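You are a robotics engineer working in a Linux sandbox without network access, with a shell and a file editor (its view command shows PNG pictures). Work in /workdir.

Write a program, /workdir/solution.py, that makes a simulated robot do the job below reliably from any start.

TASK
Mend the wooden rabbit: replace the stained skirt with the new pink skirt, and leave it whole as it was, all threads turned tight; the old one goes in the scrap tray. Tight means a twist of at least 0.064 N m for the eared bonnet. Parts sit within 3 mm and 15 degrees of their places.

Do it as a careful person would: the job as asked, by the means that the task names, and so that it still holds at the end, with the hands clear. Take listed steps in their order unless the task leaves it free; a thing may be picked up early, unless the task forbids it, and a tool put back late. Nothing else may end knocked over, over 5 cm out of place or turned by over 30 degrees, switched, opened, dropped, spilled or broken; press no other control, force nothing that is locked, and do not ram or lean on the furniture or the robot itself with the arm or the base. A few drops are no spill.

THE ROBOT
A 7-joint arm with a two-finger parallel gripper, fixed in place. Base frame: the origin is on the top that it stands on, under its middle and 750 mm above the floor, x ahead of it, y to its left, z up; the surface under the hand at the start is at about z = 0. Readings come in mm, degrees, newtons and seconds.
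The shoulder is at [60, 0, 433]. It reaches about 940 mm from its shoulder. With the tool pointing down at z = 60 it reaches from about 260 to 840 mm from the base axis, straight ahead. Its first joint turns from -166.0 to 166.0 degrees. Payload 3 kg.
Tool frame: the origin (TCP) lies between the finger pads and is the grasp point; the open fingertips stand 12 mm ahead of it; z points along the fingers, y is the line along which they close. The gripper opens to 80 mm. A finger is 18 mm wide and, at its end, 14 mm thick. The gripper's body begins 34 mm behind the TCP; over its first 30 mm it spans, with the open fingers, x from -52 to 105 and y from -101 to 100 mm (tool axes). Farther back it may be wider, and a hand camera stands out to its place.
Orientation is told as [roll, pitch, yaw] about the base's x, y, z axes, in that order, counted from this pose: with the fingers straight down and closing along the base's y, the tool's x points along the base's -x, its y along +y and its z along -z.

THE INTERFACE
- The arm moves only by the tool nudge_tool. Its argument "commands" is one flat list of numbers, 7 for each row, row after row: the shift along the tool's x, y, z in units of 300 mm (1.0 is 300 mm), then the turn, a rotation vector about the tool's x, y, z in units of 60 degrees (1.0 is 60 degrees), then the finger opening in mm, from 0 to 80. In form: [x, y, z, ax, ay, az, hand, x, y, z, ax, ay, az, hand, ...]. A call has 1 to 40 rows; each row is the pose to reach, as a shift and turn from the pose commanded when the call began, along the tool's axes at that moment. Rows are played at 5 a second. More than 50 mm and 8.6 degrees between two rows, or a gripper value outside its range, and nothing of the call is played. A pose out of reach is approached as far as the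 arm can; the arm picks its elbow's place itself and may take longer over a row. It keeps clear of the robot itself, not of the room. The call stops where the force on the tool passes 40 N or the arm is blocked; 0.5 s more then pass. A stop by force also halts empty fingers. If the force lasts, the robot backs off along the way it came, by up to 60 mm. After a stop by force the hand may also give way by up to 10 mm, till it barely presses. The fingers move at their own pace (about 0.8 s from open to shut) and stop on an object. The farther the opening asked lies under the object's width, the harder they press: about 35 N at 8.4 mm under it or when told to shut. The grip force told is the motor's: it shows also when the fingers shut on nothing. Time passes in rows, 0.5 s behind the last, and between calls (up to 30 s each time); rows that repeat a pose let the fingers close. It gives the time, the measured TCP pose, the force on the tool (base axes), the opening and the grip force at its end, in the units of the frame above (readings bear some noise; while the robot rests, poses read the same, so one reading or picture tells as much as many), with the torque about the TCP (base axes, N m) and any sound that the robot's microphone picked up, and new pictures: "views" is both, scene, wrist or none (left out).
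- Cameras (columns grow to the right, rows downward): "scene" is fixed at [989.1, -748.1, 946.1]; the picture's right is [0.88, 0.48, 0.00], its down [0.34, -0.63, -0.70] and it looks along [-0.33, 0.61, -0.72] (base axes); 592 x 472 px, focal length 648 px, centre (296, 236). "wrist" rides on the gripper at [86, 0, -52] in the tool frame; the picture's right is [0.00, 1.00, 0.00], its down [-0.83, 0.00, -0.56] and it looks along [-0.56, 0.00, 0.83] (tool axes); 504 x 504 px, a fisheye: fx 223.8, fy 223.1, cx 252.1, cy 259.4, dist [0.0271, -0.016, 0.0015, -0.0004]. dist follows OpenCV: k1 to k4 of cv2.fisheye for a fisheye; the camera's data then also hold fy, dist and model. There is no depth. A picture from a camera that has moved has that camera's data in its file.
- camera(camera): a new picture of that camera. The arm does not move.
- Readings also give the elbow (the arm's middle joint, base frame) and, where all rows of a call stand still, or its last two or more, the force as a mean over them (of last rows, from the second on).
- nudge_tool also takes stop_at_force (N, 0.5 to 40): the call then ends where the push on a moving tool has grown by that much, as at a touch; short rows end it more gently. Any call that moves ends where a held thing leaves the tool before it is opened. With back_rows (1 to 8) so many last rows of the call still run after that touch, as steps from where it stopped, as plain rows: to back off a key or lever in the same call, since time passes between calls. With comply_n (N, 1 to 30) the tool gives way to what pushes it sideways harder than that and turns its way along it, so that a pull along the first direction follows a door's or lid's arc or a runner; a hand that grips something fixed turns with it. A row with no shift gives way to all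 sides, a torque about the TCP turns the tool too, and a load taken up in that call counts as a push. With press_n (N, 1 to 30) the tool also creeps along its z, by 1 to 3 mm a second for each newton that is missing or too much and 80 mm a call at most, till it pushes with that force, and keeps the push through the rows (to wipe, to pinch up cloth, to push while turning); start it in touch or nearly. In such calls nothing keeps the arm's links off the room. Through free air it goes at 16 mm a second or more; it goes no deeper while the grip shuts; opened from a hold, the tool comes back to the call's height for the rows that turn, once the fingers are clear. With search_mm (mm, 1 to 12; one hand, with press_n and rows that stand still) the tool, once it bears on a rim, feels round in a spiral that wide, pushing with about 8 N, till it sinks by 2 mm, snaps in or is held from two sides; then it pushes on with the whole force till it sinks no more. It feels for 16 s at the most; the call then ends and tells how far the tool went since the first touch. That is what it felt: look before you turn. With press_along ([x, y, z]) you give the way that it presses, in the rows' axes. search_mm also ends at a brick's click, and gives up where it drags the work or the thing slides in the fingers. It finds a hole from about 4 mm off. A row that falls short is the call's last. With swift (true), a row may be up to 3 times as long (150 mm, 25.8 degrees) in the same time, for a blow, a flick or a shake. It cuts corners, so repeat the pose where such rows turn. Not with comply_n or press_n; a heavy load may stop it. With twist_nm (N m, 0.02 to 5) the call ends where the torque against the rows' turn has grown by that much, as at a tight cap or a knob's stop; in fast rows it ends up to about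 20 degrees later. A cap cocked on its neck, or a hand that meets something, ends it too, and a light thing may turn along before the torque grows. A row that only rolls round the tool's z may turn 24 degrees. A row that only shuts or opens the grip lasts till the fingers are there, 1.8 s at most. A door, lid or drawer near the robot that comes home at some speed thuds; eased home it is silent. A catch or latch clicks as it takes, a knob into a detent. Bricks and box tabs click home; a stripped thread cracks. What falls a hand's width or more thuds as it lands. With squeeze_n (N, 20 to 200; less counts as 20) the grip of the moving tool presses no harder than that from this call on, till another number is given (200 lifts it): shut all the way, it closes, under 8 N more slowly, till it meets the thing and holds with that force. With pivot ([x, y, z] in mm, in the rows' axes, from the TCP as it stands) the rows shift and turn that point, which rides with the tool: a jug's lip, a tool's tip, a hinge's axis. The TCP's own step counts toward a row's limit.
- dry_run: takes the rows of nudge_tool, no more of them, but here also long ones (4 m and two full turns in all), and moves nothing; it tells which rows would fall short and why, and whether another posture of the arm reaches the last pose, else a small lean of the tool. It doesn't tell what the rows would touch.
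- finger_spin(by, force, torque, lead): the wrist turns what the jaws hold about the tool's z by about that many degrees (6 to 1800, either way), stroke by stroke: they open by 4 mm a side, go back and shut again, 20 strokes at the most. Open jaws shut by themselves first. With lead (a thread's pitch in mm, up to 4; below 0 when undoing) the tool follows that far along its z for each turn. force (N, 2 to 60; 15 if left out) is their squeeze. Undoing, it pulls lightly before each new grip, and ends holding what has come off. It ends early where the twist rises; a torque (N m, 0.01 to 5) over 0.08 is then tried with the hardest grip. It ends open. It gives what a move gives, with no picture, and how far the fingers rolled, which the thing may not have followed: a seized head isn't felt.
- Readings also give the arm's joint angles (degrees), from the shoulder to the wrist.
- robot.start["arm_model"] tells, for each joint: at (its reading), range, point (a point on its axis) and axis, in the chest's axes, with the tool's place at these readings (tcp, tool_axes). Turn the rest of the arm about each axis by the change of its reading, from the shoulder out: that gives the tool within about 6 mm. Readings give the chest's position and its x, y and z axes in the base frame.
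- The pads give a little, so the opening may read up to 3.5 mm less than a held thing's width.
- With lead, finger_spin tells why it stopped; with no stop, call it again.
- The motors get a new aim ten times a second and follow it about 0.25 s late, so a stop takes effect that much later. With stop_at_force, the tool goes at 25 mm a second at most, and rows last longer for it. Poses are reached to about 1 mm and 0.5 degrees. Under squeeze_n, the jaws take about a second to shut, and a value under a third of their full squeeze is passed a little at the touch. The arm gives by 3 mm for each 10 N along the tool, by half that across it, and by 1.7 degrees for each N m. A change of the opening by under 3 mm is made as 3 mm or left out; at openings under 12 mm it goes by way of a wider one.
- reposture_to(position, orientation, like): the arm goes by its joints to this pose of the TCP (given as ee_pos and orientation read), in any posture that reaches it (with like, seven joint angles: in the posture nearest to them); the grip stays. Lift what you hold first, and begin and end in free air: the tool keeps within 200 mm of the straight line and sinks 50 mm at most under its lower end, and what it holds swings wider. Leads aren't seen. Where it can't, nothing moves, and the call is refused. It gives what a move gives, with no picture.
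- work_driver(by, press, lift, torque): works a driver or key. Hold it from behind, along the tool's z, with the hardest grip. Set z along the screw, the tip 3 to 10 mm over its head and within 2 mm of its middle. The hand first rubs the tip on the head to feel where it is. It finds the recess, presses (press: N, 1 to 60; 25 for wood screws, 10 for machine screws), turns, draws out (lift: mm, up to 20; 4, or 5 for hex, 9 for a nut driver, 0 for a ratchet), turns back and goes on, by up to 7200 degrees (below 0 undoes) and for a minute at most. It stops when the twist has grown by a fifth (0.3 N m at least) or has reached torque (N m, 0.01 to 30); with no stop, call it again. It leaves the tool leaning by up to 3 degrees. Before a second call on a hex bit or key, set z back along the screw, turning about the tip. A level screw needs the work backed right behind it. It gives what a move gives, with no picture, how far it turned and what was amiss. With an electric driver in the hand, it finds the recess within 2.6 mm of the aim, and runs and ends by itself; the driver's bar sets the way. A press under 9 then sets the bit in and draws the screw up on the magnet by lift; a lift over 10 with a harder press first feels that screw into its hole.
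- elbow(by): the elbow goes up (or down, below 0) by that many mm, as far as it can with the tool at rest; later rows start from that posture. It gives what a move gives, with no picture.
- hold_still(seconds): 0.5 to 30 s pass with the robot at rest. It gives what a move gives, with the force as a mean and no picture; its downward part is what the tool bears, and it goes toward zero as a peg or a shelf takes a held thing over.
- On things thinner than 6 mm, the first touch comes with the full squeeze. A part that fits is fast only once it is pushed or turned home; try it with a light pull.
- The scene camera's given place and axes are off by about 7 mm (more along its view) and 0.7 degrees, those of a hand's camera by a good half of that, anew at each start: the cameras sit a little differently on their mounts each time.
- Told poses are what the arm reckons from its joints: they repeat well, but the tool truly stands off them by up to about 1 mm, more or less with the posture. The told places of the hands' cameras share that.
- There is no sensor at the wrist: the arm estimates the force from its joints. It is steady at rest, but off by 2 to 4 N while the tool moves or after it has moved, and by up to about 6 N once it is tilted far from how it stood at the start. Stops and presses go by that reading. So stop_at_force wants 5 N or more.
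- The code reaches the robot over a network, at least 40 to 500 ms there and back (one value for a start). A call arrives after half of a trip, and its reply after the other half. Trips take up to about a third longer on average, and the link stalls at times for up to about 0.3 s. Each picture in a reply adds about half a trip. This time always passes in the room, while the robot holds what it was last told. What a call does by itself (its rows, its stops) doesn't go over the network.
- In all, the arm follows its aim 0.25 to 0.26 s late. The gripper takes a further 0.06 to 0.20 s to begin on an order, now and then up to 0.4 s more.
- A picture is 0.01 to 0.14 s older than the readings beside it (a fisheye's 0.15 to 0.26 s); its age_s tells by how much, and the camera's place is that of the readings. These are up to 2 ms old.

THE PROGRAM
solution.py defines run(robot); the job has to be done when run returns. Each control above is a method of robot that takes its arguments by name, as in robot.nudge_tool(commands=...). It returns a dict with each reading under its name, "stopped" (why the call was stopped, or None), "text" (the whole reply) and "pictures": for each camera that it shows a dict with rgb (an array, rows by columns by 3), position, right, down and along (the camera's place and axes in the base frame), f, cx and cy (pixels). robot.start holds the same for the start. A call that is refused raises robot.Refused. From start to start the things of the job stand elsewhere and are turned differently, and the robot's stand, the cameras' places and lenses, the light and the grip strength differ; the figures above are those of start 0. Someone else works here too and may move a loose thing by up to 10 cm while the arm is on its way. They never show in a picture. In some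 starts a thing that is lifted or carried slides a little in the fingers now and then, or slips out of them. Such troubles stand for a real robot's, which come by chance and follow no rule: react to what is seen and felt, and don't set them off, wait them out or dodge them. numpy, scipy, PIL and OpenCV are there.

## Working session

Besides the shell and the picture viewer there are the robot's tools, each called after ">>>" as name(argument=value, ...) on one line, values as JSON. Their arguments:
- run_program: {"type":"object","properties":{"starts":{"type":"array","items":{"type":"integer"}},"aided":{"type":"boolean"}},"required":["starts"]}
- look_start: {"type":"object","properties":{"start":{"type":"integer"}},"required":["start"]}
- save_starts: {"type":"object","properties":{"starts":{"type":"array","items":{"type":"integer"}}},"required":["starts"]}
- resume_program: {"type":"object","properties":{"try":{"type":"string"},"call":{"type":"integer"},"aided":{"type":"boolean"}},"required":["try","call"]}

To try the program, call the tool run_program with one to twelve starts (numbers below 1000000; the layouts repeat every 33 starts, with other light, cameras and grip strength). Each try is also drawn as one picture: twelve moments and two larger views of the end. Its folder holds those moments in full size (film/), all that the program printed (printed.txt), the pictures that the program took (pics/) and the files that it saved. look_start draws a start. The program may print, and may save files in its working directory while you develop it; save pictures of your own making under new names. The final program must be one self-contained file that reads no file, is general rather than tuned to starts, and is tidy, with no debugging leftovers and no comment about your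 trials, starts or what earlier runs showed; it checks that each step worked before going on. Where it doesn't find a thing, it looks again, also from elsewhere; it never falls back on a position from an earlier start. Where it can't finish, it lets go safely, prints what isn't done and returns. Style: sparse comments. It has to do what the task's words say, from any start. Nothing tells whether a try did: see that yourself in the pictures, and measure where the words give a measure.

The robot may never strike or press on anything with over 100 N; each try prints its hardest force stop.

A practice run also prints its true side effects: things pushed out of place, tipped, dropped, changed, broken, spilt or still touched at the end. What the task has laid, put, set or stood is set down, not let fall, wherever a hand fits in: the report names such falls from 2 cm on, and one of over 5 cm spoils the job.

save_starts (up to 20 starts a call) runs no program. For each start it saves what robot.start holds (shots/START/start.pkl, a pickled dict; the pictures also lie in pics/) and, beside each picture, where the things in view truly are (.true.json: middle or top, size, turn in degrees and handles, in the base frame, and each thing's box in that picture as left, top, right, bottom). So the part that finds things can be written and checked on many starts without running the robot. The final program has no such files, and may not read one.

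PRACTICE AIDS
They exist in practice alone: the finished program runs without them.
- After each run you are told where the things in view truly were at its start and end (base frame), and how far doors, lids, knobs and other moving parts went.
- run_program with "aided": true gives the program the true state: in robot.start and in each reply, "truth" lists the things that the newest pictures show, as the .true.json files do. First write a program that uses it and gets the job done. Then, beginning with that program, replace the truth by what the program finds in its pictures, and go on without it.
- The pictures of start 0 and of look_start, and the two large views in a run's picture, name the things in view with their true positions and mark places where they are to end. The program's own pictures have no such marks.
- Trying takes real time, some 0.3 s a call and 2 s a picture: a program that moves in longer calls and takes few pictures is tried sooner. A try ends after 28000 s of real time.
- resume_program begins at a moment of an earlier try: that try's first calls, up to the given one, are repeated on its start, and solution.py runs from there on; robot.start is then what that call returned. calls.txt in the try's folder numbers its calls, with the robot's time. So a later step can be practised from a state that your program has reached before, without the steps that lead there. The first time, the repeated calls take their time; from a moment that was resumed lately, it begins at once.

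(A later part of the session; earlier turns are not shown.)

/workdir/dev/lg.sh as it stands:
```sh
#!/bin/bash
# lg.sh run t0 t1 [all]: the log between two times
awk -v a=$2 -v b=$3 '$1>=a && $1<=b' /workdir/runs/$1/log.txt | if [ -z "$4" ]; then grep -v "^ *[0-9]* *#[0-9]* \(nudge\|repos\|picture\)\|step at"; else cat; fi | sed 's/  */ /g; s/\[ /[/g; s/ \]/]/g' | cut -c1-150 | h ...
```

```bash
cd /workdir; cat src/80_job*
```

```text
# ---------------------------------------------------------------- the job

PITCH, THREAD, PRESS, STEPS = 1.0, 1080, 1.3, 200
RISE = PITCH * THREAD / 360
FEELERS = [np.zeros(3), *(2 * ray(np.arange(0, 360, 60))), *(4 * ray(np.arange(15, 360, 36)))]


class Job(Scout):
    """`turns` is how many degrees the bonnet is screwed on, `heading` which way the rabbit faced at first."""

    def __init__(self, robot):
        super().__init__(robot)
        self.turns, self.heading, self.drags_left, self.turn_backs_left = THREAD, 0, 4, 2
        self.upset = self.fit_grip = self.tight = self.unchecked = False

    @property
    def scrapped(self):
        return any(self.named("tray").footprint(part.middle) < -18 for part in self.loose
                   if part.name == "stained skirt" and part not in self.lost)

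    def work(self):
        troubles = []
        for _ in range(STEPS):
            try:
                if not self.step():
                    return
            except Trouble as trouble:
                print(f"Setback: {trouble}.")
                troubles.append(str(trouble))
                if self.way and not self.lost and not isinstance(trouble, Slip):
                    self.planner.failed.append(self.way)
                if self.stack and isinstance(trouble, Bump):
                    self.lose(self.stand)
                self.upset, self.way = True, None
                if troubles[-6:].count(troubles[-1]) == 6:
                    break
        raise Trouble("too much went wrong")

    def step(self):
        """Does what comes next; tells whether there was anything to do."""
        if self.upset:
            self.recover()
        elif not self.stack:
            self.survey()
            self.wrong, self.heading = self.stack[1], self.stand.facing
        elif self.lost:
            self.find(self.lost[-1])
        elif self.held and self.fit_grip and self.held.name == "stained skirt":
            self.scrap()
        elif self.held and self.fit_grip and self.held.name == self.next_part():
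            self.put_on()
        elif self.held:
            self.park()
        elif self.unchecked:
            self.inspect()
        elif self.drags_left and self.named("stained skirt") in self.stack and not self.pink_steps()[0]:
            self.drags_left -= 1
            self.drag(self.named("pink skirt"))
        elif self.wrong in self.stack or self.next_part():
            self.pick_up(self.stack[-1] if self.wrong in self.stack else self.named(self.next_part()))
        elif not self.tight and self.turn_backs_left and 10 < wrap(self.heading - self.stand.facing) < 45:
            self.turn_back()
        elif not self.tight:
            self.tighten()
        else:
            return False
        return True

    def next_part(self):
        if self.wrong in self.stack or len(self.stack) > len(ORDER):
            return None
        return ORDER[len(self.stack) - 1] if self.scrapped else "stained skirt"

    def recover(self):
        """Sees whether the part is still in the hand, and takes the hand up into free air."""
        arm = self.arm
        arm.wait(1)
        self.track()
        if self.held and arm.width < arm.least:
            self.lose(self.held)
            self.held = None
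        if self.held and self.held.name == "bodice" and arm.width < 2 * arm.least - 3:
            self.fit_grip = False  # it has twisted off its shoulders
        if not self.held:
            arm.least = -1
            arm.fingers(max(arm.opening, 66))
        self.upset = False
        clear = max([ABOVE] + [thing.p[2] + thing.height + 20 for thing in self.stack if thing.footprint(arm.p) < 50])
        if arm.p[2] < clear - 3:
            with suppress(OutOfReach):
                arm.reach(at(arm.p, clear), force=9)

    def find(self, thing):
        if thing.name in ("stand", "tray"):
            self.find_fixture(thing)
        elif self.find_part(thing) and self.wrong not in self.stack and (thing.name == "stained skirt" or self.askew(thing)):
            self.wrong = thing
        self.lost.remove(thing)
        self.blind.append((thing.p, self.missed_from))
        self.missed_from = np.zeros(3)

    def askew(self, part):
        return part.name not in ROUND and abs(wrap(part.facing - self.stand.facing)) > 10

    def pinch(self, name, width):
        self.arm.fingers(0, FIRM if name == "bonnet" else GENTLE)
        if abs(self.arm.width - width) > 4 if width else self.arm.width < 4:
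            raise Trouble(f"the fingers missed the {name}")

    def grasp(self, part, fit_grip=True):
        """Shuts the fingers on the part, which they centre."""
        arm, across = self.arm, self.arm.tool[:, 1]
        sideways = part.name == "bodice" and abs(across @ part.R[:, 0]) > 0.7
        try:
            self.pinch(part.name, fit_grip and (BODICE_DEPTH if sideways else PARTS[part.name].width))
        except Trouble:
            self.lost += [part] * (part in self.loose)
            raise
        part.shift(at(across, 0) * (across @ (arm.tcp - part.middle)))
        (self.stack if part in self.stack else self.loose).remove(part)
        self.held, self.grip, self.fit_grip = part, Grip.of(part, arm.tcp, arm.tool), fit_grip
        arm.least = 0.5 * arm.width
        self.wrong = None if part is self.wrong else self.wrong

    def put(self, onto, pose):
        """Counts the held part as standing at the pose."""
        self.adopt([self.held], [pose])
        onto.append(self.held)
        self.held, self.arm.least = None, -1

    def descend(self, grip, part, slide=0, thing=None):
        """Goes down to just over the grip on the part, which lies as the thing does that is measured on the way."""
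        arm, thing = self.arm, thing or part
        for stage in (0, 1):
            before = thing.copy()
            self.locate([thing])
            if part is not thing:
                part.shift(thing.p - before.p)
            way = table_way(grip, part, slide=slide)
            arm.move(at(way.p[stage], arm.p[2]), way.R[0])
            arm.reach(way.p[1] if stage == 0 else way.p[2] + 3 * UP if part is thing else way.p[2] + 12 * UP)
        return way

    def lift_away(self, slide=0):
        arm = self.arm
        if slide:
            arm.reach(arm.p + 4 * UP - slide * ahead(arm.R))
        arm.reach(at(arm.p, 80))
        arm.move(at(arm.p, HOVER))

    def pick_up(self, part):
        """Picks up the part, or first one that is in its way."""
        fixed = ("tray", "stained skirt") if self.scrapped else ("tray",)
        part = self.obstacle(part, [thing for thing in self.loose if thing.name not in fixed]) or part
        (self.take_off if part in self.stack else self.fetch)(part)

    def fetch(self, part):
        arm, others = self.arm, self.besides(part)
        ways = [] if part.name == "stained skirt" else self.fit_ways(part, others, self.onward_ways(part))
        free = [] if ways and ways[0].cost < 22 else self.free_ways(part, others)
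        if not ways and not free:
            return self.drag(part)
        fit_grip = not free or part.name == "stained skirt" and part.tilt < 1
        grip, _, slide = self.go(free or ways).choice
        arm.fingers(grip.opening if free else PARTS[part.name].opening)
        way = self.descend(grip, part, slide)
        if arm.feel(way.p[2], step=1.5, force=5):
            arm.move(arm.p + 0.7 * UP)
        self.grasp(part, fit_grip)
        self.lift_away(slide)

    def drag(self, part):
        arm = self.arm
        grip, goal, slide = self.go(self.drag_ways(part, self.besides(part))).choice
        arm.fingers(BAND_OPENING)
        arm.reach(self.descend(grip, part, slide).p[2])
        self.lose(part)
        arm.fingers(HOOK_OPENING, GENTLE)
        arm.reach(*grip.on(goal), force=12)
        self.adopt([part], [goal])
        arm.fingers(BAND_OPENING)
        self.lift_away()

    def park(self):
        arm, part = self.arm, self.held
        self.check_grip(self.look())
        ways = [] if self.fit_grip else self.regrip_ways(part, self.grip)
        planned = self.go(ways or self.foresee(self.parking_ways(part, self.grip, self.things)))
        seen = self.check_grip(self.look())
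        pose = landing(part, self.grip, np.degrees(np.arctan2(-arm.R[2, 2], arm.R[2, 0])) + np.arange(-6, 7))[1]
        pose.shift(at(planned.choice[1].middle, 0), turn(bearing(ahead(arm.R)) * UP))
        p, R = self.grip.on(pose)
        arm.move(at(p, HOVER), R)
        arm.lower(p, 8 if seen else 45)
        arm.move(arm.p + 0.7 * UP)
        self.put(self.loose, stood_up(pose) if pose.tilt < 70 else pose)
        self.lost += [part] * (pose.tilt > PARTS[part.name].safe_tilt / 2 or not (self.fit_grip or part.name in ROUND))
        arm.fingers(PARTS[part.name].opening if self.fit_grip else 76)
        self.lift_away()
        if not self.lost:
            self.locate([part])

    def scrap(self):
        arm, part, tray = self.arm, self.held, self.named("tray")
        self.check_grip(self.look())
        ways = self.tray_ways(part, self.grip)
        self.fit_grip = bool(ways)
        pose = self.go(ways).choice[1].copy()
        self.descend(self.grip, pose, thing=tray)
        arm.lower(self.grip.on(pose)[0], 8)
        self.put(self.loose, stood_up(pose, TRAY_FLOOR))
        arm.fingers(63)
        self.lift_away()
        self.locate([part], slack=18)

    def over_rod(self, part, grips=None, spins=(0,)):
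        """Takes the hand over the rod, measuring the rabbit on the way. Gives the way down and its choices."""
        arm = self.arm
        grip, facing, window = self.go(self.rod_ways(part, grips, spins)).choice
        facing -= self.stand.facing
        if not self.held:
            arm.fingers(PARTS[part.name].opening)
        for stage in (0, 1):
            view = self.look()
            if self.held:
                self.fit_grip = self.check_grip(view) and self.held.tilt < 25
                if not self.fit_grip:
                    raise Trouble(f"the {part.name} has slid in the fingers")
                grip = self.grip
            self.locate(self.stack, [view])
            way = rod_way(part.name, grip, self.stand, facing + self.stand.facing, window)
            arm.move(way.p[stage], way.R[0])
            if stage == 0:
                arm.reach(way.p[1])
        return way

    def screw(self, way, angle, press=PRESS):
        """Turns the gripped bonnet in strokes. Pressing on it keeps the stand from turning along."""
        arm, bonnet, sense, roll = self.arm, self.stack[-1], np.sign(angle), -way.choice[2]
        while angle:
            if 90 - sense * roll < min(abs(angle), 30):
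                arm.fingers(PARTS["bonnet"].opening)
                arm.roll(-180 * sense, rate=20)
                roll -= 180 * sense
                self.pinch("bonnet", PARTS["bonnet"].width)
            stroke = sense * min(abs(angle), 100 - sense * roll)
            arm.roll(stroke, press, PITCH, 8 if abs(angle) > 60 else 3)
            bonnet.shift(PITCH * stroke / 360 * UP, turn(stroke * UP), bonnet.p)
            angle, roll, self.turns = angle - stroke, roll + stroke, max(self.turns - stroke, 0)

    def grip_bonnet(self):
        way = self.over_rod(self.stack[-1])
        self.arm.reach(way.p[2] + PITCH * (THREAD - self.turns) / 360 * UP)
        self.arm.settle()
        self.pinch("bonnet", PARTS["bonnet"].width)
        self.tight, self.unchecked = False, True
        return way

    def leave_rod(self, way):
        arm = self.arm
        arm.reach(at(arm.p, ABOVE))
        arm.move(arm.p, way.R[0])
        arm.move(way.p[0])

    def take_off(self, part):
        arm = self.arm
        if part.name != "bonnet":
            way = self.over_rod(part)
            arm.reach(way.p[-1])
            self.grasp(part)
            return self.leave_rod(way)
        way = self.grip_bonnet()
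        self.screw(way, self.turns + 40 if self.turns else 180)
        low, wrong = arm.p, self.wrong
        self.grasp(part)
        arm.move(at(low, ABOVE), step=2)
        lifted, view = [thing.copy().shift((ABOVE - low[2] - 1) * UP) for thing in self.stack], self.look()
        if self.match([view], lifted, NUDGED / 8)[0] > self.match([view], self.stack, NUDGED / 8)[0]:
            arm.move(low - PRESS * UP, step=1)
            self.put(self.stack, Thing(part.name, at(self.stand.p, PARTS[part.name].seat + RISE), part.facing))
            self.wrong = wrong
            raise Trouble("the bonnet is still on its thread")
        self.leave_rod(way)

    def thread(self, p):
        """Feels the held part's hole onto the rod; at p the part would stand on the rod's tip."""
        arm = self.arm
        arm.fingers(0)
        arm.settle()
        touches = [p[2] - 1.5]
        for offset in FEELERS:
            arm.move(p + offset + 4 * UP)
            for rubbed in (False, True):
                if rubbed:
                    arm.wiggle(at(p + offset, arm.tcp[2] - 2))
                arm.feel(p + offset - 12 * UP, step=1.5, force=5)
                if arm.tcp[2] < np.median(touches) - 3.5:
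                    return offset
                touches.append(arm.tcp[2])
            arm.move(at(arm.p, p[2] + 4))
        self.fit_grip = False
        raise Trouble(f"the {self.held.name} would not go onto the rod")

    def put_on(self):
        arm, part = self.arm, self.held
        self.check_grip(self.look())
        spins = ANY_SIDE if part.name in ROUND else (0,)
        if not self.rod_ways(part, [self.grip], spins):
            self.fit_grip = False
            return
        way = self.over_rod(part, [self.grip], spins)
        facing = way.choice[1]
        offset = self.thread(self.grip.on(Thing(part.name, at(self.stand.p, ROD), facing))[0])
        pose = Thing(part.name, at(self.stand.p, PARTS[part.name].seat), facing)
        if part.name == "bonnet":
            arm.lower(way.p[2] + offset + RISE * UP)
            self.put(self.stack, pose.shift(RISE * UP))
            self.turns, self.unchecked = 0, True
            self.screw(way, 40 - THREAD)
        else:
            for p, R in zip(way.p[2:-1], way.R[2:-1]):
                arm.reach(p + offset, R, force=9, squeeze_n=GENTLE if part.name == "pink skirt" else FIRM)
            arm.lower(way.p[-1] + offset)
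            self.put(self.stack, pose)
            self.unchecked = part.name == "head"
        arm.fingers(PARTS[part.name].opening)
        self.leave_rod(way)

    def turn_back(self):
        """Lifts the rabbit a little by its bonnet and undoes the turn that the screwing has given it."""
        self.turn_backs_left -= 1
        way = self.grip_bonnet()
        angle, turns = wrap(self.heading - self.stand.facing) + 4, self.turns
        self.screw(way, angle, press=-5)
        self.turns = turns
        for part in self.stack[:-1]:
            part.shift(0, turn(angle * UP), part.p)
        self.arm.fingers(PARTS["bonnet"].opening)
        self.leave_rod(way)

    def tighten(self):
        """Turns the bonnet home. It is tight once it drags the whole rabbit round against the table's friction."""
        bonnet, facing, owed = self.stack[-1], self.stand.facing, THREAD - self.turns
        owed += wrap(bonnet.facing - facing - owed, 180)
        owed += 180 * (owed < -16)
        self.turns = THREAD - owed
        way = self.grip_bonnet()
        self.screw(way, 40 - owed if owed > 60 else -max(owed, 0) - 11)
        self.arm.fingers(PARTS["bonnet"].opening)
        self.leave_rod(way)
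        self.inspect()
        self.tight = owed <= 60 and wrap(facing - self.stand.facing) > 5.5
        if not self.tight:
            raise Trouble("the bonnet is not tight yet")
        if self.askew(bonnet) and self.wrong not in self.stack:
            self.wrong = bonnet

    def inspect(self):
        """Measures the rabbit from all sides; a part that sits askew or too high has to be put on again."""
        views = self.tour(at(self.stand.p, 90), (BESIDE,) * 3 + (LOW,), 90)
        self.locate(self.stack, views)
        for part in [part for part in self.stack if part.name not in ROUND]:
            if part.name == "head" and part is not self.stack[-1]:
                part.R = self.stand.R  # the bonnet's brim hides its face
                continue
            score, pose = self.seated(views, part)
            if score:
                part.R = pose.R
                if part.name in ("bodice", "head") and self.wrong not in self.stack:
                    self.wrong = part if self.askew(part) or abs(pose.p[2] - PARTS[part.name].seat) > 2.5 else None
        self.unchecked = False

    def give_up(self):
        """Sets down what the hand holds, on the table or else in the tray, and tells what is left undone."""
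        self.wrong = None
        for set_down in (self.park, self.scrap, self.park):
            try:
                self.recover()
                if self.held:
                    set_down()
            except Trouble as trouble:
                print(f"Setback while clearing the hand: {trouble}.")
        on = [part.name for part in self.stack[1:]]
        undone = [f"the {name} is not on the rabbit" for name in ORDER if name not in on]
        undone += ["the stained skirt is not in the tray"] * (not self.scrapped) + ["the bonnet is not tight"] * (not self.tight)
        print("Not done: " + ("; ".join(undone) or "the rabbit has not been checked") + ".")


def run(robot):
    job = Job(robot)
    try:
        job.work()
    except Trouble as trouble:
        print(f"Giving up: {trouble}.")
        job.give_up()
```

```bash
cd /workdir; N=110 dev/lg.sh 048_start121 1230 1720 | cut -c1-260; cat src/70_look*
```

```text
 1251 INSPECT cpu 116
 1255 went way 124 of 828 cost -2.7 heading 120 dip 105 dq [-2 0 1 0 -1 0 0]
 1264 went way 558 of 828 cost -5.6 heading -0 dip 60 dq [0 0 0 0 0 0 0]
 1271 went way 148 of 828 cost -4.5 heading -150 dip 90 dq [1 0 -1 0 1 0 0]
 1276 went way 393 of 828 cost -7.6 heading -90 dip 55 dq [0 0 0 0 0 0 0]
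 1277 locate 1.27 0s stand at [674 -177 0] err [0. 0.2 0.] f -59 df 64 tilt 0/0
 1277 seated 1.21 1s stand at [674 -177 0] err [0.1 0.1 0.1] f -59 df 63 tilt 0/0
 1277 seated 1.31 1s bodice at [674 -177 71] err [0.8 0.2 -0.6] f -60 df -0 tilt 0/0
 1277 seated 1.41 1s bonnet at [674 -177 161] err [-0.1 0.3 0.4] f 44 df 0 tilt 0/0
 1277 TAKE_OFF bonnet cpu 122
 1284 went way 0 of 52 cost 0.9 heading -46 dip 90 dq [0 0 0 0 0 0 0]
 1287 locate 1.52 0s stand at [674 -176 0] err [-0.3 0.9 0.] f -59 df 63 tilt 0/0
 1293 locate 1.30 0s stand at [674 -176 0] err [-0.3 0.5 0.] f -59 df 63 tilt 0/0
 1377 match1 0.00 mv [0.4 -0.3 0.] stand at [674 -177 13] err [0.1 -0.8 12.9] f -59 df 63 tilt 0/0
 1377 match1 1.08 mv [0.3 -0.2 0.] stand at [674 -177 0] err [0. -0.6 0.] f -59 df 63 tilt 0/0
 1382 PARK held bonnet cpu 123
 1383 check_grip 1.65 0s bonnet at [632 -132 178] err [0.1 0.7 0.3] f 44 df -0 tilt 1/1
 1407 went way 0 of 1079 cost 1.4 heading 160 dip 89 dq [1 0 -1 0 2 0 -1]
 1408 check_grip 1.60 0s bonnet at [553 -197 111] err [-0.6 0.8 1.2] f -110 df -1 tilt 1/1
 1426 locate 1.52 0s bonnet at [555 -199 0] err [0.6 -0.5 0.] f -110 df -1 tilt 0/0
 1426 INSPECT cpu 128
 1429 went way 28 of 838 cost -2.8 heading 150 dip 105 dq [-1 0 1 0 0 0 0]
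 1434 went way 387 of 838 cost -5.7 heading 30 dip 60 dq [0 0 0 0 0 0 0]
 1438 went way 497 of 838 cost -4.6 heading 60 dip 90 dq [-1 0 1 0 -1 -1 0]
 1443 went way 643 of 838 cost -6.8 heading -0 dip 55 dq [2 0 -2 0 0 0 0]
 1444 locate 1.25 1s stand at [674 -177 0] err [0.3 -0.8 0.] f -59 df 64 tilt 0/0
 1444 seated 1.26 1s stand at [674 -177 0] err [0.4 -0.7 0.2] f -59 df 50 tilt 0/0
 1444 seated 1.31 2s bodice at [674 -177 71] err [0.1 -0.3 -0.9] f -59 df -0 tilt 0/0
 1444 seated 1.35 2s head at [674 -177 120] err [-0.2 -0.3 -0.1] f -60 df 0 tilt 0/0
 1444 TAKE_OFF head cpu 133
 1457 went way 0 of 198 cost 0.9 heading -60 dip 90 dq [-2 0 2 0 -1 0 1]
 1460 locate 1.40 0s stand at [674 -177 0] err [-0.4 -0.7 0.] f -59 df 49 tilt 0/0
 1466 locate 1.33 0s stand at [674 -177 0] err [-0.4 -0.7 0.] f -59 df 49 tilt 0/0
 1482 PARK held head cpu 134
 1483 check_grip 1.23 4s head at [645 -124 195] err [-0.6 0.4 0.4] f -60 df 1 tilt 0/0
 1502 went way 0 of 996 cost 1.2 heading -90 dip 89 dq [1 0 -1 0 1 0 -1]
 1504 check_grip 1.26 4s head at [614 -298 128] err [0.2 0.4 0.2] f -89 df -0 tilt 2/1
 1526 locate 1.61 0s head at [614 -298 0] err [0.2 0.6 0.] f -89 df -0 tilt 0/0
 1526 TAKE_OFF collar cpu 146
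 1532 went way 0 of 215 cost 0.7 heading 71 dip 45 dq [1 0 -1 0 1 0 0]
 1535 locate 1.47 0s stand at [674 -177 0] err [-0.3 -0.7 0.] f -59 df 49 tilt 0/0
 1542 locate 1.42 0s stand at [674 -177 0] err [-0.2 -0.6 0.] f -59 df 49 tilt 0/0
 1558 PARK held collar cpu 146
 1560 check_grip 1.35 0s collar at [650 -242 203] err [0.2 0.9 1.7] f -59 df 64 tilt 2/1
 1586 went way 0 of 356 cost 2.0 heading -110 dip 45 dq [0 0 0 0 0 0 0]
 1587 check_grip 1.63 0s collar at [665 -57 136] err [0. -0.2 1.7] f -240 df 64 tilt 2/0
 1606 locate 1.81 0s collar at [664 -57 0] err [0.6 -0.5 0.] f -240 df 64 tilt 0/0
 1606 TAKE_OFF bodice cpu 148
 1609 went way 0 of 34 cost 0.9 heading -60 dip 40 dq [0 0 0 0 0 0 0]
 1612 locate 1.43 0s stand at [674 -176 0] err [0.2 -0.4 0.] f -59 df 49 tilt 0/0
 1618 locate 1.39 0s stand at [674 -176 0] err [-0.2 -0.2 0.] f -59 df 49 tilt 0/0
 1637 PUT_ON held bodice cpu 149
 1638 check_grip 1.45 0s bodice at [639 -117 189] err [0.2 0.5 -0.3] f -60 df 0 tilt 0/0
 1675 went way 0 of 4 cost 5.3 heading -10 dip 40 dq [-2 -1 1 0 0 0 -1]
 1677 check_grip 1.43 0s bodice at [606 -164 189] err [-0.2 0.3 -0.3] f -10 df 0 tilt 0/0
 1677 locate 1.42 0s stand at [674 -176 0] err [-0. -0.3 0.] f -59 df 49 tilt 0/0
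 1683 check_grip 1.49 0s bodice at [674 -176 189] err [-0.3 0.7 0.1] f -10 df 0 tilt 0/0
 1683 locate 0.00 0s stand at [674 -176 0] err [-0. -0.3 0.] f -59 df 49 tilt 0/0
 1685 THREAD held bodice cpu 149
 1709 FETCH collar cpu 150
 1717 went way 0 of 151 cost 3.8 heading -110 dip 45 dq [-1 0 1 0 -1 0 0]
 1720 locate 1.80 0s collar at [663 -57 0] err [0.4 -0.3 0.] f -240 df 64 tilt 0/0


# ---------------------------------------------------------------- keeping track of things

# Places for the hand camera to look from: how far beside the thing, and how high.
HIGH, LOW, BESIDE = ((120, 620), (300, 600)), ((110, 428), (240, 413)), ((180, 300),)
NEAR, CLOSE = ((130, 225), (170, 205)), ((135, 150), (165, 170))
GAZES = ((0, 90), (0, 105), (180, 55), (180, 40), (90, 60), (270, 60))
# How freely a fit may shift (mm) and turn (degrees) a thing.
UPRIGHT, NUDGED, TUMBLED = np.array([8, 8, 0, 0, 0, 10]), np.array([8, 8, 0, 0, 0, 3]), np.array([5, 5, 2, 10, 10, 10])
IN_HAND, ON_ROD = np.array([3, 0.5, 3, 0.7, 4, 5]), np.array([0.5, 0.5, 2, 0, 0, 10])


class Scout(Bench):
    def __init__(self, robot):
        self.robot, arm = robot, Arm(robot)
        super().__init__(arm, Room(np.zeros(3), np.array(robot.start["pictures"]["scene"]["position"])))
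        self.first = View(robot.start["pictures"]["wrist"], arm.cast), arm.tcp, arm.tool
        self.lost, self.blind, self.missed_from, self.way = [], [], np.zeros(3), None

    def go(self, ways):
        """Takes the hand to the beginning of the best of the ways that it can get to."""
        for self.way in cheapest(ways)[:15]:
            goal, load = self.way.q[0], 45 * bool(self.held)
            routes = (self.planner.route(goal, self.things, load, inland) for inland in (35, 0, -999)[0 if load else 2:])
            route = next(filter(None, routes), None)
            try:
                for q in route or ():
                    self.arm.reposture(q)
            except self.robot.Refused:
                continue
            if route:
                return self.way
        raise Trouble("the arm finds no clear way")

    def tour(self, centre, tiers, spread=330):
        """One view from each of the tiers, so that they show as much as can be of the place round the centre."""
        arm, (first, p, R) = self.arm, self.first
        ways = []
        for tier in set(tiers):
            for side, (reach, height), (spin, dip) in product(range(0, 360, 30), tier, GAZES):
                tool, lens = aim(side + spin, dip), at(centre, height) + reach * ray(side)
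                ways.append(make_way((lens, tier), 0, [(lens - tool @ CAMERA, tool)]))
        ways = [way for way in ways if way.p[0, 2] > 90]
        ways = self.planner.rank(ways, self.things, load=45 * bool(self.held), limit=300, least=18)
        probes = (square(420, 60).reshape(-1, 1, 3) + np.outer((40, 150, 260), UP)).reshape(-1, 3) * spread / 330
        need = np.exp(-(np.linalg.norm(probes[:, :2] + 0.3 * spread * unit(centre[:2]), axis=1) / spread) ** 2)
        probes += centre
        sights = [first.sample(first.open, (probes[None] - way.p[0]) @ way.R[0] @ R.T + p)[1][0]
                  * unit(way.choice[0] - probes)[:, 2] ** 2 for way in ways]
        taken, views = [], []

        def cost(way, sight, tier):
            novelty = min((np.linalg.norm(way.choice[0] - old.choice[0]) / min(200, 1.5 * spread)
                           + np.linalg.norm(rotvec(way.R[0] @ old.R[0].T)) / 90 for old in taken), default=0)
            travel = np.abs(way.q[0] - arm.q).max() / 150 + np.linalg.norm(way.q[0] - arm.q) / 400
            strain = 6 * np.exp(-arm.kin.margin(way.q[0]) / 7)
            line = np.linspace(centre + 25 * UP, way.choice[0], 30)[3:]
            hidden = (self.room.heights[self.room.cells(line)] > line[:, 2]).any() or slab_depth(line[0], line[-1] - line[0]) < 1
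            return (9 * (way.choice[1] != tier) + 5 * hidden * (spread < 200) + self.planner.shunned(way.q) + travel + strain
                    - novelty - 6 * sight @ need / need.sum())

        for tier in tiers:
            for way, sight in zip(ways, sights):
                way.cost = cost(way, sight, tier)
            taken.append(self.go(ways))
            need *= 1 - 0.6 * next(sight for way, sight in zip(ways, sights) if way is taken[-1])
            views.append(self.look())
        return views

    def scene(self):
        picture = self.robot.camera(camera="scene")["pictures"]["scene"]
        return View(picture, colour_cast(picture))

    def survey(self):
        """Finds the rabbit, the pink skirt and the tray, corrects the hand camera's mount and maps the rest."""
        rabbit = [Thing("stand", np.zeros(3))] + [Thing(name, PARTS[name].seat * UP) for name in ("stained skirt", *ORDER[1:])]
        pink, tray = Thing("pink skirt", np.zeros(3)), Thing("tray", np.zeros(3))
        views, mount = [self.first[0]], self.arm.mount
        for attempt in range(3):
            search([self.scene()], rabbit, np.zeros(3), 950)
            self.room = self.planner.room = Room(rabbit[0].p, self.room.lens)
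            views += self.tour(rabbit[0].p, (HIGH,) * 4 + (LOW,) * 3)
            reach = 450 + 200 * attempt
            if search(views, rabbit, rabbit[0].p, reach - 300) > 0.24 and search(views, [pink], rabbit[0].p, reach, rabbit) > 0.24:
                fit(views, [rabbit, [pink]], UPRIGHT, mount=mount, windows=(8, 5, 4, 3))
                if search(views, [tray], rabbit[0].p, reach, [*rabbit, pink]) > 0.4:
                    if fit(views, [rabbit, [pink], [tray]], UPRIGHT, mount=mount, windows=(4, 3, 2)).min() > 0.5:
                        self.stack, self.loose = rabbit, [pink, tray]
                        self.room.chart(views, [rabbit[0], pink, tray])
                        views += self.tour(at(rabbit[0].p, 70), (BESIDE,) * 3, 90)
                        fit(views, [rabbit, [pink], [tray]], UPRIGHT, mount=mount, windows=(5, 3, 2, 2))
                        return
            views, mount[:] = [], 0
        raise Trouble("the rabbit, the pink skirt and the tray were not all found")

    def track(self):
        if self.held:
            self.held.R = self.arm.tool @ self.grip.R.T
            self.held.p = self.arm.tcp - self.held.R @ self.grip.p

    def look(self):
        view = self.arm.look()
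        self.track()
        return view

    def hiders(self, group):
        names = [thing.name for thing in group]
        return [thing for thing in [*self.things, self.held] if thing and thing.name not in names]

    def match(self, views, group, play, windows=(8, 5, 3, 2), frame=np.eye(3)):
        """Fits copies of the group to the views. Gives them with a score from 0 to 2, by outline and by colour."""
        trial, others = [thing.copy() for thing in group], self.hiders(group)
        outline = fit(views, [trial], play, others, windows=windows, frame=frame)[0]
        colour = resemblance(views, trial, others)[0]
        return (outline + colour) * (outline > 0.5 and colour > 0.15), trial

    @staticmethod
    def adopt(group, trial):
        for thing, new in zip(group, trial):
            thing.p, thing.R = new.p, new.R

    def shows(self, view, group):
        sketch = Sketch(view, group, self.hiders(group), size=50)
        return (sketch.mine & sketch.open).sum() > 0.25 * sketch.whole

    def lose(self, thing):
        self.lost = [other for other in self.lost if other is not thing] + [thing]

    def locate(self, group, views=None, slack=10):
        """Measures the group's place unless it is hidden; it counts as lost if it isn't about where it was.

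        If it was missed from here before and then found in the same place, something unknown hides it."""
        views = [view for view in views or [self.look()] if self.shows(view, group)]
        if not views:
            return
        score, trial = self.match(views, group, NUDGED, (10, 6, 3, 2))
        if score and np.linalg.norm(trial[0].p - group[0].p) <= slack:
            self.adopt(group, trial)
        elif len(views) > 1 or not any(np.linalg.norm(group[0].p - p) < 4 and np.linalg.norm(views[0].origin - lens) < 40
                                       for p, lens in self.blind):
            self.missed_from = views[0].origin
            self.lose(group[0])
            raise Trouble(f"the {group[0].name} is not where it was")

    def find_fixture(self, thing):
        """Looks for the rabbit or the tray round where it was."""
        group = self.stack if thing is self.stand else [thing]
        views = self.tour(thing.p, (LOW,) * 3, 220)
        trial = [member.copy() for member in group]
        search(views, trial, thing.p, 200, self.hiders(group))
        score, trial = self.match(views, trial, UPRIGHT)
        if not score:
            raise Trouble(f"the {thing.name} is not in sight")
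        self.adopt(group, trial)

    def seated(self, views, part):
        """The score and pose of the part on its seat, facing the way that is most like the views."""
        if part is self.stand:
            trials = [Thing(part.name, part.p, part.facing + spin) for spin in (-12, 0, 12)]
        else:
            seat = at(self.stand.p, PARTS[part.name].seat)
            trials = likest(views, part, [seat], attitudes(part, [0], 30), self.hiders([part]), 0, 1)
            rivals = [trial for trial in trials if abs(wrap(trial.facing - trials[0].facing)) > 90]
            trials = trials[:2] + rivals[:1] + [Thing(part.name, seat, part.facing)] * (part in self.stack)
        score, (pose,) = max((self.match(views, [trial], ON_ROD, (5, 3, 2)) for trial in trials), key=lambda m: m[0])
        return score, self.right_way_round(views, pose)

    def right_way_round(self, views, part):
        """A bonnet's front is told by the pink insides of its ears alone."""
        def pinkness(pose):
            return sum(weight ** 2 * (view.sample(view.tone[..., 0] + view.tone[..., 1], points[None])[0].mean() - 0.2)
                       for view in views for colour, weight, points in Sketch(view, [pose], self.hiders([part])).patches()
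                       if colour == PINK)

        return max(part, part.copy().shift(0, turn(180 * part.R[:, 2]), part.p), key=pinkness) if part.name == "bonnet" else part

    def dropped(self, views, part, centre, reach):
        """Scores and rough poses for the part on the table, however it lies; the likeliest first."""
        taken = [thing for thing in self.loose if thing.name != "tray"]
        axes = [*attitudes(part, [0, 180], 120), *attitudes(part, [np.median(LYING[part.name])], 60)]
        trials = []
        for colour in part.colours:
            places = [self.floor(p) for p in sightings(views, part, colour, centre, reach, 16)
                      if (self.room.inland[self.room.cells(p)] > -20 or under_slab(p, 15))
                      and all(thing.footprint(p) > 5 for thing in taken)]
            trials += [likest(views, part, [place], axes, self.hiders([part]), 30, 5)[0] for place in places[:5]]
        return sorted(((self.likeness(views, trial), trial) for trial in trials), key=lambda m: -m[0])

    def likeness(self, views, part):
        return resemblance(views, [part], self.hiders([part]), rim=False)[0]

    def head_matches(self, views, place, others):
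        """Scores and poses for the head, which is placed as a ball first and then turned by its marks."""
        ball = likest(views, Thing("ball", place), [place], [np.eye(3)], others, 12, 2)[0]
        fit(views, [[ball]], TUMBLED * (1, 1, 1, 0, 0, 0), others)
        for marks, R in head_attitudes(views, ball.middle):
            head = Thing("head", ball.middle - 20 * UP).shift(0, R, ball.middle)
            score, pose = self.match(views, [head], TUMBLED / 2, (4, 3, 2))
            yield score and max(score + 0.3 * marks, 0.1), pose

    def lying(self, views, part):
        """The score and pose of a part whose place on the table is roughly known."""
        place, others, matches = self.floor(part.middle), self.hiders([part]), []
        if part.name == "head":
            matches += self.head_matches(views, place, others)
        else:
            for group, count in (([0], 3), ([180] * (part.name not in ("bonnet", "collar")), 2), (LYING[part.name], 6)):
                trials = likest(views, part, [place], attitudes(part, group, 30), others, 18, 3)
                matches += [self.match(views, [trial], TUMBLED) for trial in trials[:count]]
        score, (pose,) = max(matches, key=lambda m: m[0])
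        if pose.tilt < 10 or pose.tilt > 170 and part.name == "collar":
            _, (pose,) = self.match(views, [Thing(part.name, self.floor(pose.middle), pose.facing)], UPRIGHT, (4, 3, 2))
        return score, self.right_way_round(views, pose)

    def find_part(self, part):
        """Looks for a part that has dropped or been moved. Tells whether it is on the rod."""
        if part in self.loose:
            self.loose.remove(part)
        centre, views = at(part.middle, 0), []
        next_up = len(self.stack) <= len(ORDER) and PARTS[part.name].seat == PARTS[ORDER[len(self.stack) - 1]].seat
        for tiers, reach in (((LOW,) * 3, 220), ((HIGH,) * 3 + (LOW,) * 2, 480)):
            views += self.tour(centre, tiers, min(reach, 330))
            self.locate(self.stack, views)
            on_rod, seated = self.seated(views, part) if next_up else (0, part)
            guesses = [guess for guess in self.dropped(views, part, centre, reach) if guess[0] > 0.1][:2]
            if on_rod and all(self.likeness(views, seated) > 0.8 * like for like, _ in guesses):
                self.adopt([part], [seated])
                self.stack.append(part)
                return True
            for _, rough in guesses:
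                self.loose.append(rough)
                try:
                    score, pose = self.lying(self.tour(at(rough.middle, 0), (NEAR,) + (CLOSE,) * 3, 60), rough)
                finally:
                    self.loose.remove(rough)
                if score:
                    self.adopt([part], [pose])
                    self.loose.append(part)
                    return False
        raise Trouble(f"the {part.name} is not in sight")

    def check_grip(self, view):
        """Measures how the held part sits in the fingers, where it may slide and swivel. Tells whether it was seen."""
        tcp, tool = self.arm.tcp, self.arm.tool
        play = IN_HAND * (0.05 if self.held.name == "head" else 1, 1, 1, 1, 1, 1)  # a ball's outline tells little of its distance

        def trial(slide, swivel):
            part = self.held.copy().shift(-slide * UP, turn(swivel * tool[:, 1]), tcp)
            score, pose = self.match([view], [part], play, (12, 8, 4, 3), np.stack([ahead(tool), tool[:, 1], UP], 1))
            return score - 0.1 * bool(slide or swivel), pose

        score, pose = trial(0, 0)
        if score < 1.3:
            score, pose = max((trial(*slip) for slip in product((0, 8, 17, 27, 38), range(-40, 41, 10))), key=lambda m: m[0])
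        if score > 0:
            self.adopt([self.held], pose)
            self.grip = Grip.of(self.held, tcp, tool)
        return score > 0
```

```bash
cd /workdir/dev; python tr.py 048_start121 2>&1 | awk 'NR%4==0' | cut -c1-200 | head -70; cat tr.py
```

```text
13 75 eared bo (46, (666.0, -183.0), 178.0)
67 448 eared bo (-116, (546.0, -534.0), 0.0)
88 547 eared bo (-184, (613.0, -309.0), 111.0)
91 599 eared bo (44, (674.0, -177.0), 161.0)
99 665 eared bo (-110, (554.0, -198.0), 110.0)
from dv import *
def shots(r): return pickle.load(open(f'/workdir/runs/{r}/shots.pkl','rb'))
if __name__=='__main__':
  for r in sys.argv[1:]:
    S=shots(r); last={}; print('==',r)
    for i,s in enumerate(S['shots']):
        for t in s['truth'] or []:
            if t['name'] in('rabbit stand','eared bonnet'):
                k=(round(t['yaw']-90),tuple(t['centre'][:2]),t['foot_top_z'][0])
                if last.get(t['name'])!=k: print(i,s['n'],t['name'][:8],k)
                last[t['name']]=k
```

```bash
cd /workdir; grep -n -E "stand at|seated|^ *[0-9]+ [A-Z]{3}" runs/048_start121/log.txt | grep -v "went way" | cut -c1-150 | awk 'NR<=150' | cut -d: -f2- | awk '{ $1=$1 }1' | head -120; cat runs/048_start121/printed.txt | tail -20 | cut -c1-300
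```

```text
0 SURVEY cpu 1
0 search 0.38 stand at [ 674 -188 0] err [ 8. -5. 0.] f 6 df -6 tilt 0/0
34 search 0.42 stand at [ 665 -182 0] err [-1. 1. 0.] f 6 df -6 tilt 0/0
67 TAKE_OFF bonnet cpu 25
79 locate 1.63 0s stand at [ 666 -183 0] err [-0.3 0. 0. ] f 6 df -0 tilt 0/0
85 locate 1.50 0s stand at [ 666 -183 0] err [-0.1 0.1 0. ] f 6 df -0 tilt 0/0
169 match1 0.00 mv [ 0.2 -0.8 0. ] stand at [ 666 -184 13] err [ 0. -0.7 12.9] f 6 df -0 tilt 0/0
169 match1 1.46 mv [-0.1 0.1 0. ] stand at [ 666 -183 0] err [-0.2 0.2 0. ] f 6 df -0 tilt 0/0
175 PARK held bonnet cpu 26
221 INSPECT cpu 34
244 locate 1.30 1s stand at [ 666 -183 0] err [-0.2 -0.3 0. ] f 6 df 0 tilt 0/0
244 seated 1.36 1s stand at [ 666 -183 0] err [-0.1 -0.3 0.3] f 6 df 0 tilt 0/0
244 seated 1.32 1s bodice at [ 666 -183 72] err [-0.3 0.2 -0.1] f 6 df 0 tilt 0/0
244 seated 1.41 1s head at [ 666 -183 120] err [-0.4 0.2 -0.1] f 6 df 1 tilt 0/0
244 TAKE_OFF head cpu 40
260 locate 1.56 0s stand at [ 666 -183 0] err [-0.2 0.3 0. ] f 6 df -0 tilt 0/0
266 locate 1.42 0s stand at [ 666 -183 0] err [-0.1 0.1 0. ] f 6 df -0 tilt 0/0
281 PARK held head cpu 41
328 TAKE_OFF collar cpu 49
335 locate 1.56 0s stand at [ 666 -183 0] err [-0.1 0.1 0. ] f 6 df -0 tilt 0/0
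342 locate 1.58 0s stand at [ 666 -183 0] err [0. 0.2 0. ] f 6 df -0 tilt 0/0
358 PARK held collar cpu 50
396 TAKE_OFF bodice cpu 55
404 locate 1.42 0s stand at [ 666 -183 0] err [-0.3 0.3 0. ] f 6 df 0 tilt 0/0
411 locate 1.52 0s stand at [ 666 -183 0] err [0.1 0. 0. ] f 6 df -0 tilt 0/0
430 PARK held bodice cpu 56
481 TAKE_OFF stained skirt cpu 59
489 locate 1.56 0s stand at [ 665 -183 0] err [-0.7 -0.1 0. ] f 6 df -0 tilt 0/0
495 locate 1.63 0s stand at [ 665 -183 0] err [-0.6 0.1 0. ] f 6 df -0 tilt 0/0
518 SCRAP held stained skirt cpu 59
564 FETCH pink skirt cpu 62
590 PUT_ON held pink skirt cpu 62
612 locate 1.54 0s stand at [ 666 -183 0] err [-0.4 0.2 0. ] f 6 df -0 tilt 0/0
619 locate 0.00 0s stand at [ 666 -183 0] err [-0.4 0.2 0. ] f 6 df -0 tilt 0/0
620 THREAD held pink skirt cpu 63
650 FETCH bodice cpu 64
677 PUT_ON held bodice cpu 64
709 locate 1.55 0s stand at [ 666 -183 0] err [-0.1 0.4 0. ] f 6 df -0 tilt 0/0
716 locate 0.00 0s stand at [ 666 -183 0] err [-0.1 0.4 0. ] f 6 df -0 tilt 0/0
718 THREAD held bodice cpu 65
741 FETCH collar cpu 66
772 PUT_ON held collar cpu 67
786 locate 1.44 0s stand at [ 666 -183 0] err [-0.2 0. 0. ] f 6 df -1 tilt 0/0
793 locate 1.58 0s stand at [ 665 -183 0] err [-0.5 -0. 0. ] f 6 df -0 tilt 0/0
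794 THREAD held collar cpu 68
816 FETCH head cpu 68
843 PUT_ON held head cpu 69
868 locate 1.56 0s stand at [ 666 -183 0] err [-0.3 -0. 0. ] f 6 df -0 tilt 0/0
878 locate 1.41 0s stand at [ 666 -183 0] err [-0.5 0.1 0. ] f 6 df -0 tilt 0/0
883 THREAD held head cpu 80
903 INSPECT cpu 80
924 locate 1.34 0s stand at [ 666 -183 0] err [0.1 0.3 0. ] f 6 df -1 tilt 0/0
924 seated 1.31 1s stand at [ 666 -183 0] err [-0. 0.1 0.4] f 6 df -1 tilt 0/0
924 seated 1.29 1s bodice at [ 666 -183 72] err [-0.3 0.3 0. ] f 6 df -0 tilt 0/0
924 seated 1.43 1s head at [ 667 -183 120] err [0.3 0.6 0.2] f 5 df 0 tilt 0/0
924 FETCH bonnet cpu 85
940 TROUBLE in fetch Trouble('the bonnet is not where it was')
940 RECOVER cpu 85
950 FIND bonnet cpu 85
961 locate 1.43 0s stand at [ 666 -183 0] err [0.4 0.5 0. ] f 6 df -2 tilt 0/0
961 seated 0.00 1s bonnet at [ 666 -182 164] err [120.4 351.6 163.8] f -116 df -101 tilt 0/0
981 FETCH bonnet cpu 96
1014 PARK held bonnet cpu 99
1064 FIND bonnet cpu 105
1079 locate 1.41 0s stand at [ 666 -183 0] err [ 0.5 -0.1 0. ] f 6 df -2 tilt 0/0
1079 seated 0.00 1s bonnet at [ 667 -183 160] err [ 53.6 126. 160.3] f -183 df -132 tilt 0/0
1105 FETCH bonnet cpu 115
1133 PUT_ON held bonnet cpu 115
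1156 locate 1.51 0s stand at [ 666 -183 0] err [0.5 0.3 0. ] f 6 df -1 tilt 0/0
1162 locate 1.25 0s stand at [ 666 -183 0] err [0. 0.3 0. ] f 6 df -1 tilt 0/0
1164 THREAD held bonnet cpu 116
1251 INSPECT cpu 116
1277 locate 1.27 0s stand at [ 674 -177 0] err [0. 0.2 0. ] f -59 df 64 tilt 0/0
1277 seated 1.21 1s stand at [ 674 -177 0] err [0.1 0.1 0.1] f -59 df 63 tilt 0/0
1277 seated 1.31 1s bodice at [ 674 -177 71] err [ 0.8 0.2 -0.6] f -60 df -0 tilt 0/0
1277 seated 1.41 1s bonnet at [ 674 -177 161] err [-0.1 0.3 0.4] f 44 df 0 tilt 0/0
1277 TAKE_OFF bonnet cpu 122
1287 locate 1.52 0s stand at [ 674 -176 0] err [-0.3 0.9 0. ] f -59 df 63 tilt 0/0
1293 locate 1.30 0s stand at [ 674 -176 0] err [-0.3 0.5 0. ] f -59 df 63 tilt 0/0
1377 match1 0.00 mv [ 0.4 -0.3 0. ] stand at [ 674 -177 13] err [ 0.1 -0.8 12.9] f -59 df 63 tilt 0/0
1377 match1 1.08 mv [ 0.3 -0.2 0. ] stand at [ 674 -177 0] err [ 0. -0.6 0. ] f -59 df 63 tilt 0/0
1382 PARK held bonnet cpu 123
1426 INSPECT cpu 128
1444 locate 1.25 1s stand at [ 674 -177 0] err [ 0.3 -0.8 0. ] f -59 df 64 tilt 0/0
1444 seated 1.26 1s stand at [ 674 -177 0] err [ 0.4 -0.7 0.2] f -59 df 50 tilt 0/0
1444 seated 1.31 2s bodice at [ 674 -177 71] err [ 0.1 -0.3 -0.9] f -59 df -0 tilt 0/0
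1444 seated 1.35 2s head at [ 674 -177 120] err [-0.2 -0.3 -0.1] f -60 df 0 tilt 0/0
1444 TAKE_OFF head cpu 133
1460 locate 1.40 0s stand at [ 674 -177 0] err [-0.4 -0.7 0. ] f -59 df 49 tilt 0/0
1466 locate 1.33 0s stand at [ 674 -177 0] err [-0.4 -0.7 0. ] f -59 df 49 tilt 0/0
1482 PARK held head cpu 134
1526 TAKE_OFF collar cpu 146
1535 locate 1.47 0s stand at [ 674 -177 0] err [-0.3 -0.7 0. ] f -59 df 49 tilt 0/0
1542 locate 1.42 0s stand at [ 674 -177 0] err [-0.2 -0.6 0. ] f -59 df 49 tilt 0/0
1558 PARK held collar cpu 146
1606 TAKE_OFF bodice cpu 148
1612 locate 1.43 0s stand at [ 674 -176 0] err [ 0.2 -0.4 0. ] f -59 df 49 tilt 0/0
1618 locate 1.39 0s stand at [ 674 -176 0] err [-0.2 -0.2 0. ] f -59 df 49 tilt 0/0
1637 PUT_ON held bodice cpu 149
1677 locate 1.42 0s stand at [ 674 -176 0] err [-0. -0.3 0. ] f -59 df 49 tilt 0/0
1683 locate 0.00 0s stand at [ 674 -176 0] err [-0. -0.3 0. ] f -59 df 49 tilt 0/0
1685 THREAD held bodice cpu 149
1709 FETCH collar cpu 150
1741 PUT_ON held collar cpu 151
1772 locate 1.36 0s stand at [ 674 -176 0] err [ 0. -0.1 0. ] f -59 df 49 tilt 0/0
1779 locate 1.37 0s stand at [ 674 -176 0] err [-0.2 -0.4 0. ] f -59 df 49 tilt 0/0
1780 THREAD held collar cpu 152
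1802 FETCH head cpu 153
1830 PUT_ON held head cpu 153
1848 locate 1.42 0s stand at [ 674 -176 0] err [-0.1 -0.4 0. ] f -59 df 49 tilt 0/0
1855 locate 1.29 0s stand at [ 674 -176 0] err [ 0.2 -0.5 0. ] f -59 df 49 tilt 0/0
1860 THREAD held head cpu 162
1886 INSPECT cpu 162
1907 locate 1.34 0s stand at [ 674 -177 0] err [ 0.4 -0.9 0. ] f -59 df 49 tilt 0/0
1907 seated 1.26 1s stand at [ 674 -177 0] err [ 0.4 -0.8 0.2] f -59 df 36 tilt 0/0
1907 seated 1.36 1s bodice at [ 674 -177 72] err [ 0.4 -0.6 -0.1] f -10 df -1 tilt 0/0
1907 seated 1.39 1s head at [ 674 -177 120] err [-0. 0.5 -0. ] f -10 df 1 tilt 0/0
1907 TAKE_OFF head cpu 167
1918 locate 1.46 0s stand at [ 674 -177 0] err [ 0.2 -0.6 0. ] f -59 df 35 tilt 0/0
1924 locate 1.29 0s stand at [ 674 -176 0] err [-0. -0.2 0. ] f -59 df 36 tilt 0/0
Setback: the bonnet is not where it was.
TIME CAP
```

```bash
cd /workdir/dev; python tr.py 048_start121 2>&1 | grep -v "eared" | cut -c1-200 | head -20; grep -n "df" tail.py | head; cat ../src/50_ways* | sed -n 1,400p | grep -n "def rod_way" -A32; grep -n "def rod_ways" -A32 ../src/60_bench*; grep -n "facing" ../src/12_shapes* ../src/00_head* | head -20; grep -n "^ROUND" ../src/*
```

```text
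== 048_start121
0 1 rabbit s (6, (666.0, -183.0), 0.0)
91 599 rabbit s (-59, (674.0, -177.0), 0.0)
97 652 rabbit s (-59, (674.0, -176.0), 0.0)
21:    return '%s at %s err %s f %.0f df %.0f tilt %.0f/%.0f'%(th.name,np.round(th.p).astype(int),at(th.middle,th.p[2])-t[0] if t[2]<15 else th.middle-t[3],t[1],wrap(th.facing-t[1]),th.tilt,t[2])
117:def rod_way(name, grip, stand, facing, window=0, cost=0):
118-    """From a lookout behind the rod, over it, and down to the part's seat.
119-
120-    For the bonnet the hand goes on to roll a quarter turn to either side of the angle `window`."""
121-    seat = PARTS[name].seat
122-    p, R = grip.on(Thing(name, at(stand.p, seat), facing))
123-    top = at(p, max(ABOVE, p[2] - seat + ROD + 7))
124-    poses = [(top - (70 if R[2, 2] > -0.9 else 60) * ahead(R), R), (top, R)]
125-    if name == "bonnet":
126-        poses += [(p, turn(angle * UP) @ R) for angle in (0, window, window - 90, window, window + 90)]
127-    elif name == "pink skirt":
128-        # Steeply held, the camera would meet the rod: the hand swivels flat about the pads on the way down.
129-        flat = turn(R[:, 1] * (np.degrees(np.arcsin(-R[2, 2])) - 20))
130-        pads = at(p, seat + 12.5)
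131-        low = pads + flat @ (p - pads)
132-        poses += [(at(p, 135), R), (at(low, 95), flat @ R), (low, flat @ R)]
133-    else:
134-        poses += [((top + p) / 2, R), (p, R)]
135-    return make_way((grip, facing, window), cost + grip.cost, poses)
65:    def rod_ways(self, part, grips=None, spins=(0,)):
66-        """Ways to the part's seat. A round part may be spun from the way it should face."""
67-        facing = part.facing if part in self.stack else self.stand.facing
68-        windows = range(-90, 91, 30) if part.name == "bonnet" else (0,)
69-        ways = [rod_way(part.name, grip, self.stand, facing + spin, window, 6 * (spin and part.name == "collar"))
70-                for grip in grips or GRIPS[part.name] for spin in spins for window in windows]
71-        for way in ways:  # a part that slips should not land by the table's edge
72-            behind = self.stand.p - np.outer((70, 150), ahead(way.R[0]))
73-            way.cost += 2 * np.exp(-self.room.brink[self.room.cells(behind)] / 50).sum()
74-        others = [thing for thing in self.loose if thing.name != part.name]
75-        return self.planner.rank(ways, others, PARTS[part.name].opening, self.stack, least=0 if grips else 2)
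76-
77-    def table_ways(self, part, costs, others, opening=None, slides=(0, 45)):
78-        """Ways to a part on the table, for the grips that have a cost."""
79-        ways = [table_way(grip, part, cost, slide) for grip, cost in costs.items() for slide in slides]
80-        return self.planner.rank(ways, others, opening or PARTS[part.name].opening, limit=50 + len(ways) // 30)
81-
82-    def free_ways(self, part, others):
83-        ways = []
84-        for cramped in (False, True):
85-            grips = [] if ways and ways[0].cost < 10 else free_grips(part, cramped)
86-            for opening in {grip.opening for grip in grips}:
87-                costs = {grip: grip.cost + (76 - opening) / 8 for grip in grips if grip.opening == opening}
88-                ways = cheapest(ways + self.table_ways(part, costs, others, opening))
89-        return ways
90-
91-    def onward_ways(self, part):
92-        """For each grip, its ways to the rod."""
93-        onward = {}
94-        for way in self.rod_ways(part):
95-            onward.setdefault(way.choice[0], []).append(way)
96-        return onward
97-
../src/12_shapes.py:77:    def __init__(self, name, p, facing=0):
../src/12_shapes.py:82:        self.p, self.R = np.array(p, float), turn(facing * UP)
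../src/12_shapes.py:89:    def facing(self):
../src/12_shapes.py:102:        x, y, _ = np.moveaxis((points - self.middle) @ turn(self.facing * UP), -1, 0)
../src/12_shapes.py:64:ROUND = ("stained skirt", "pink skirt", "collar")
```

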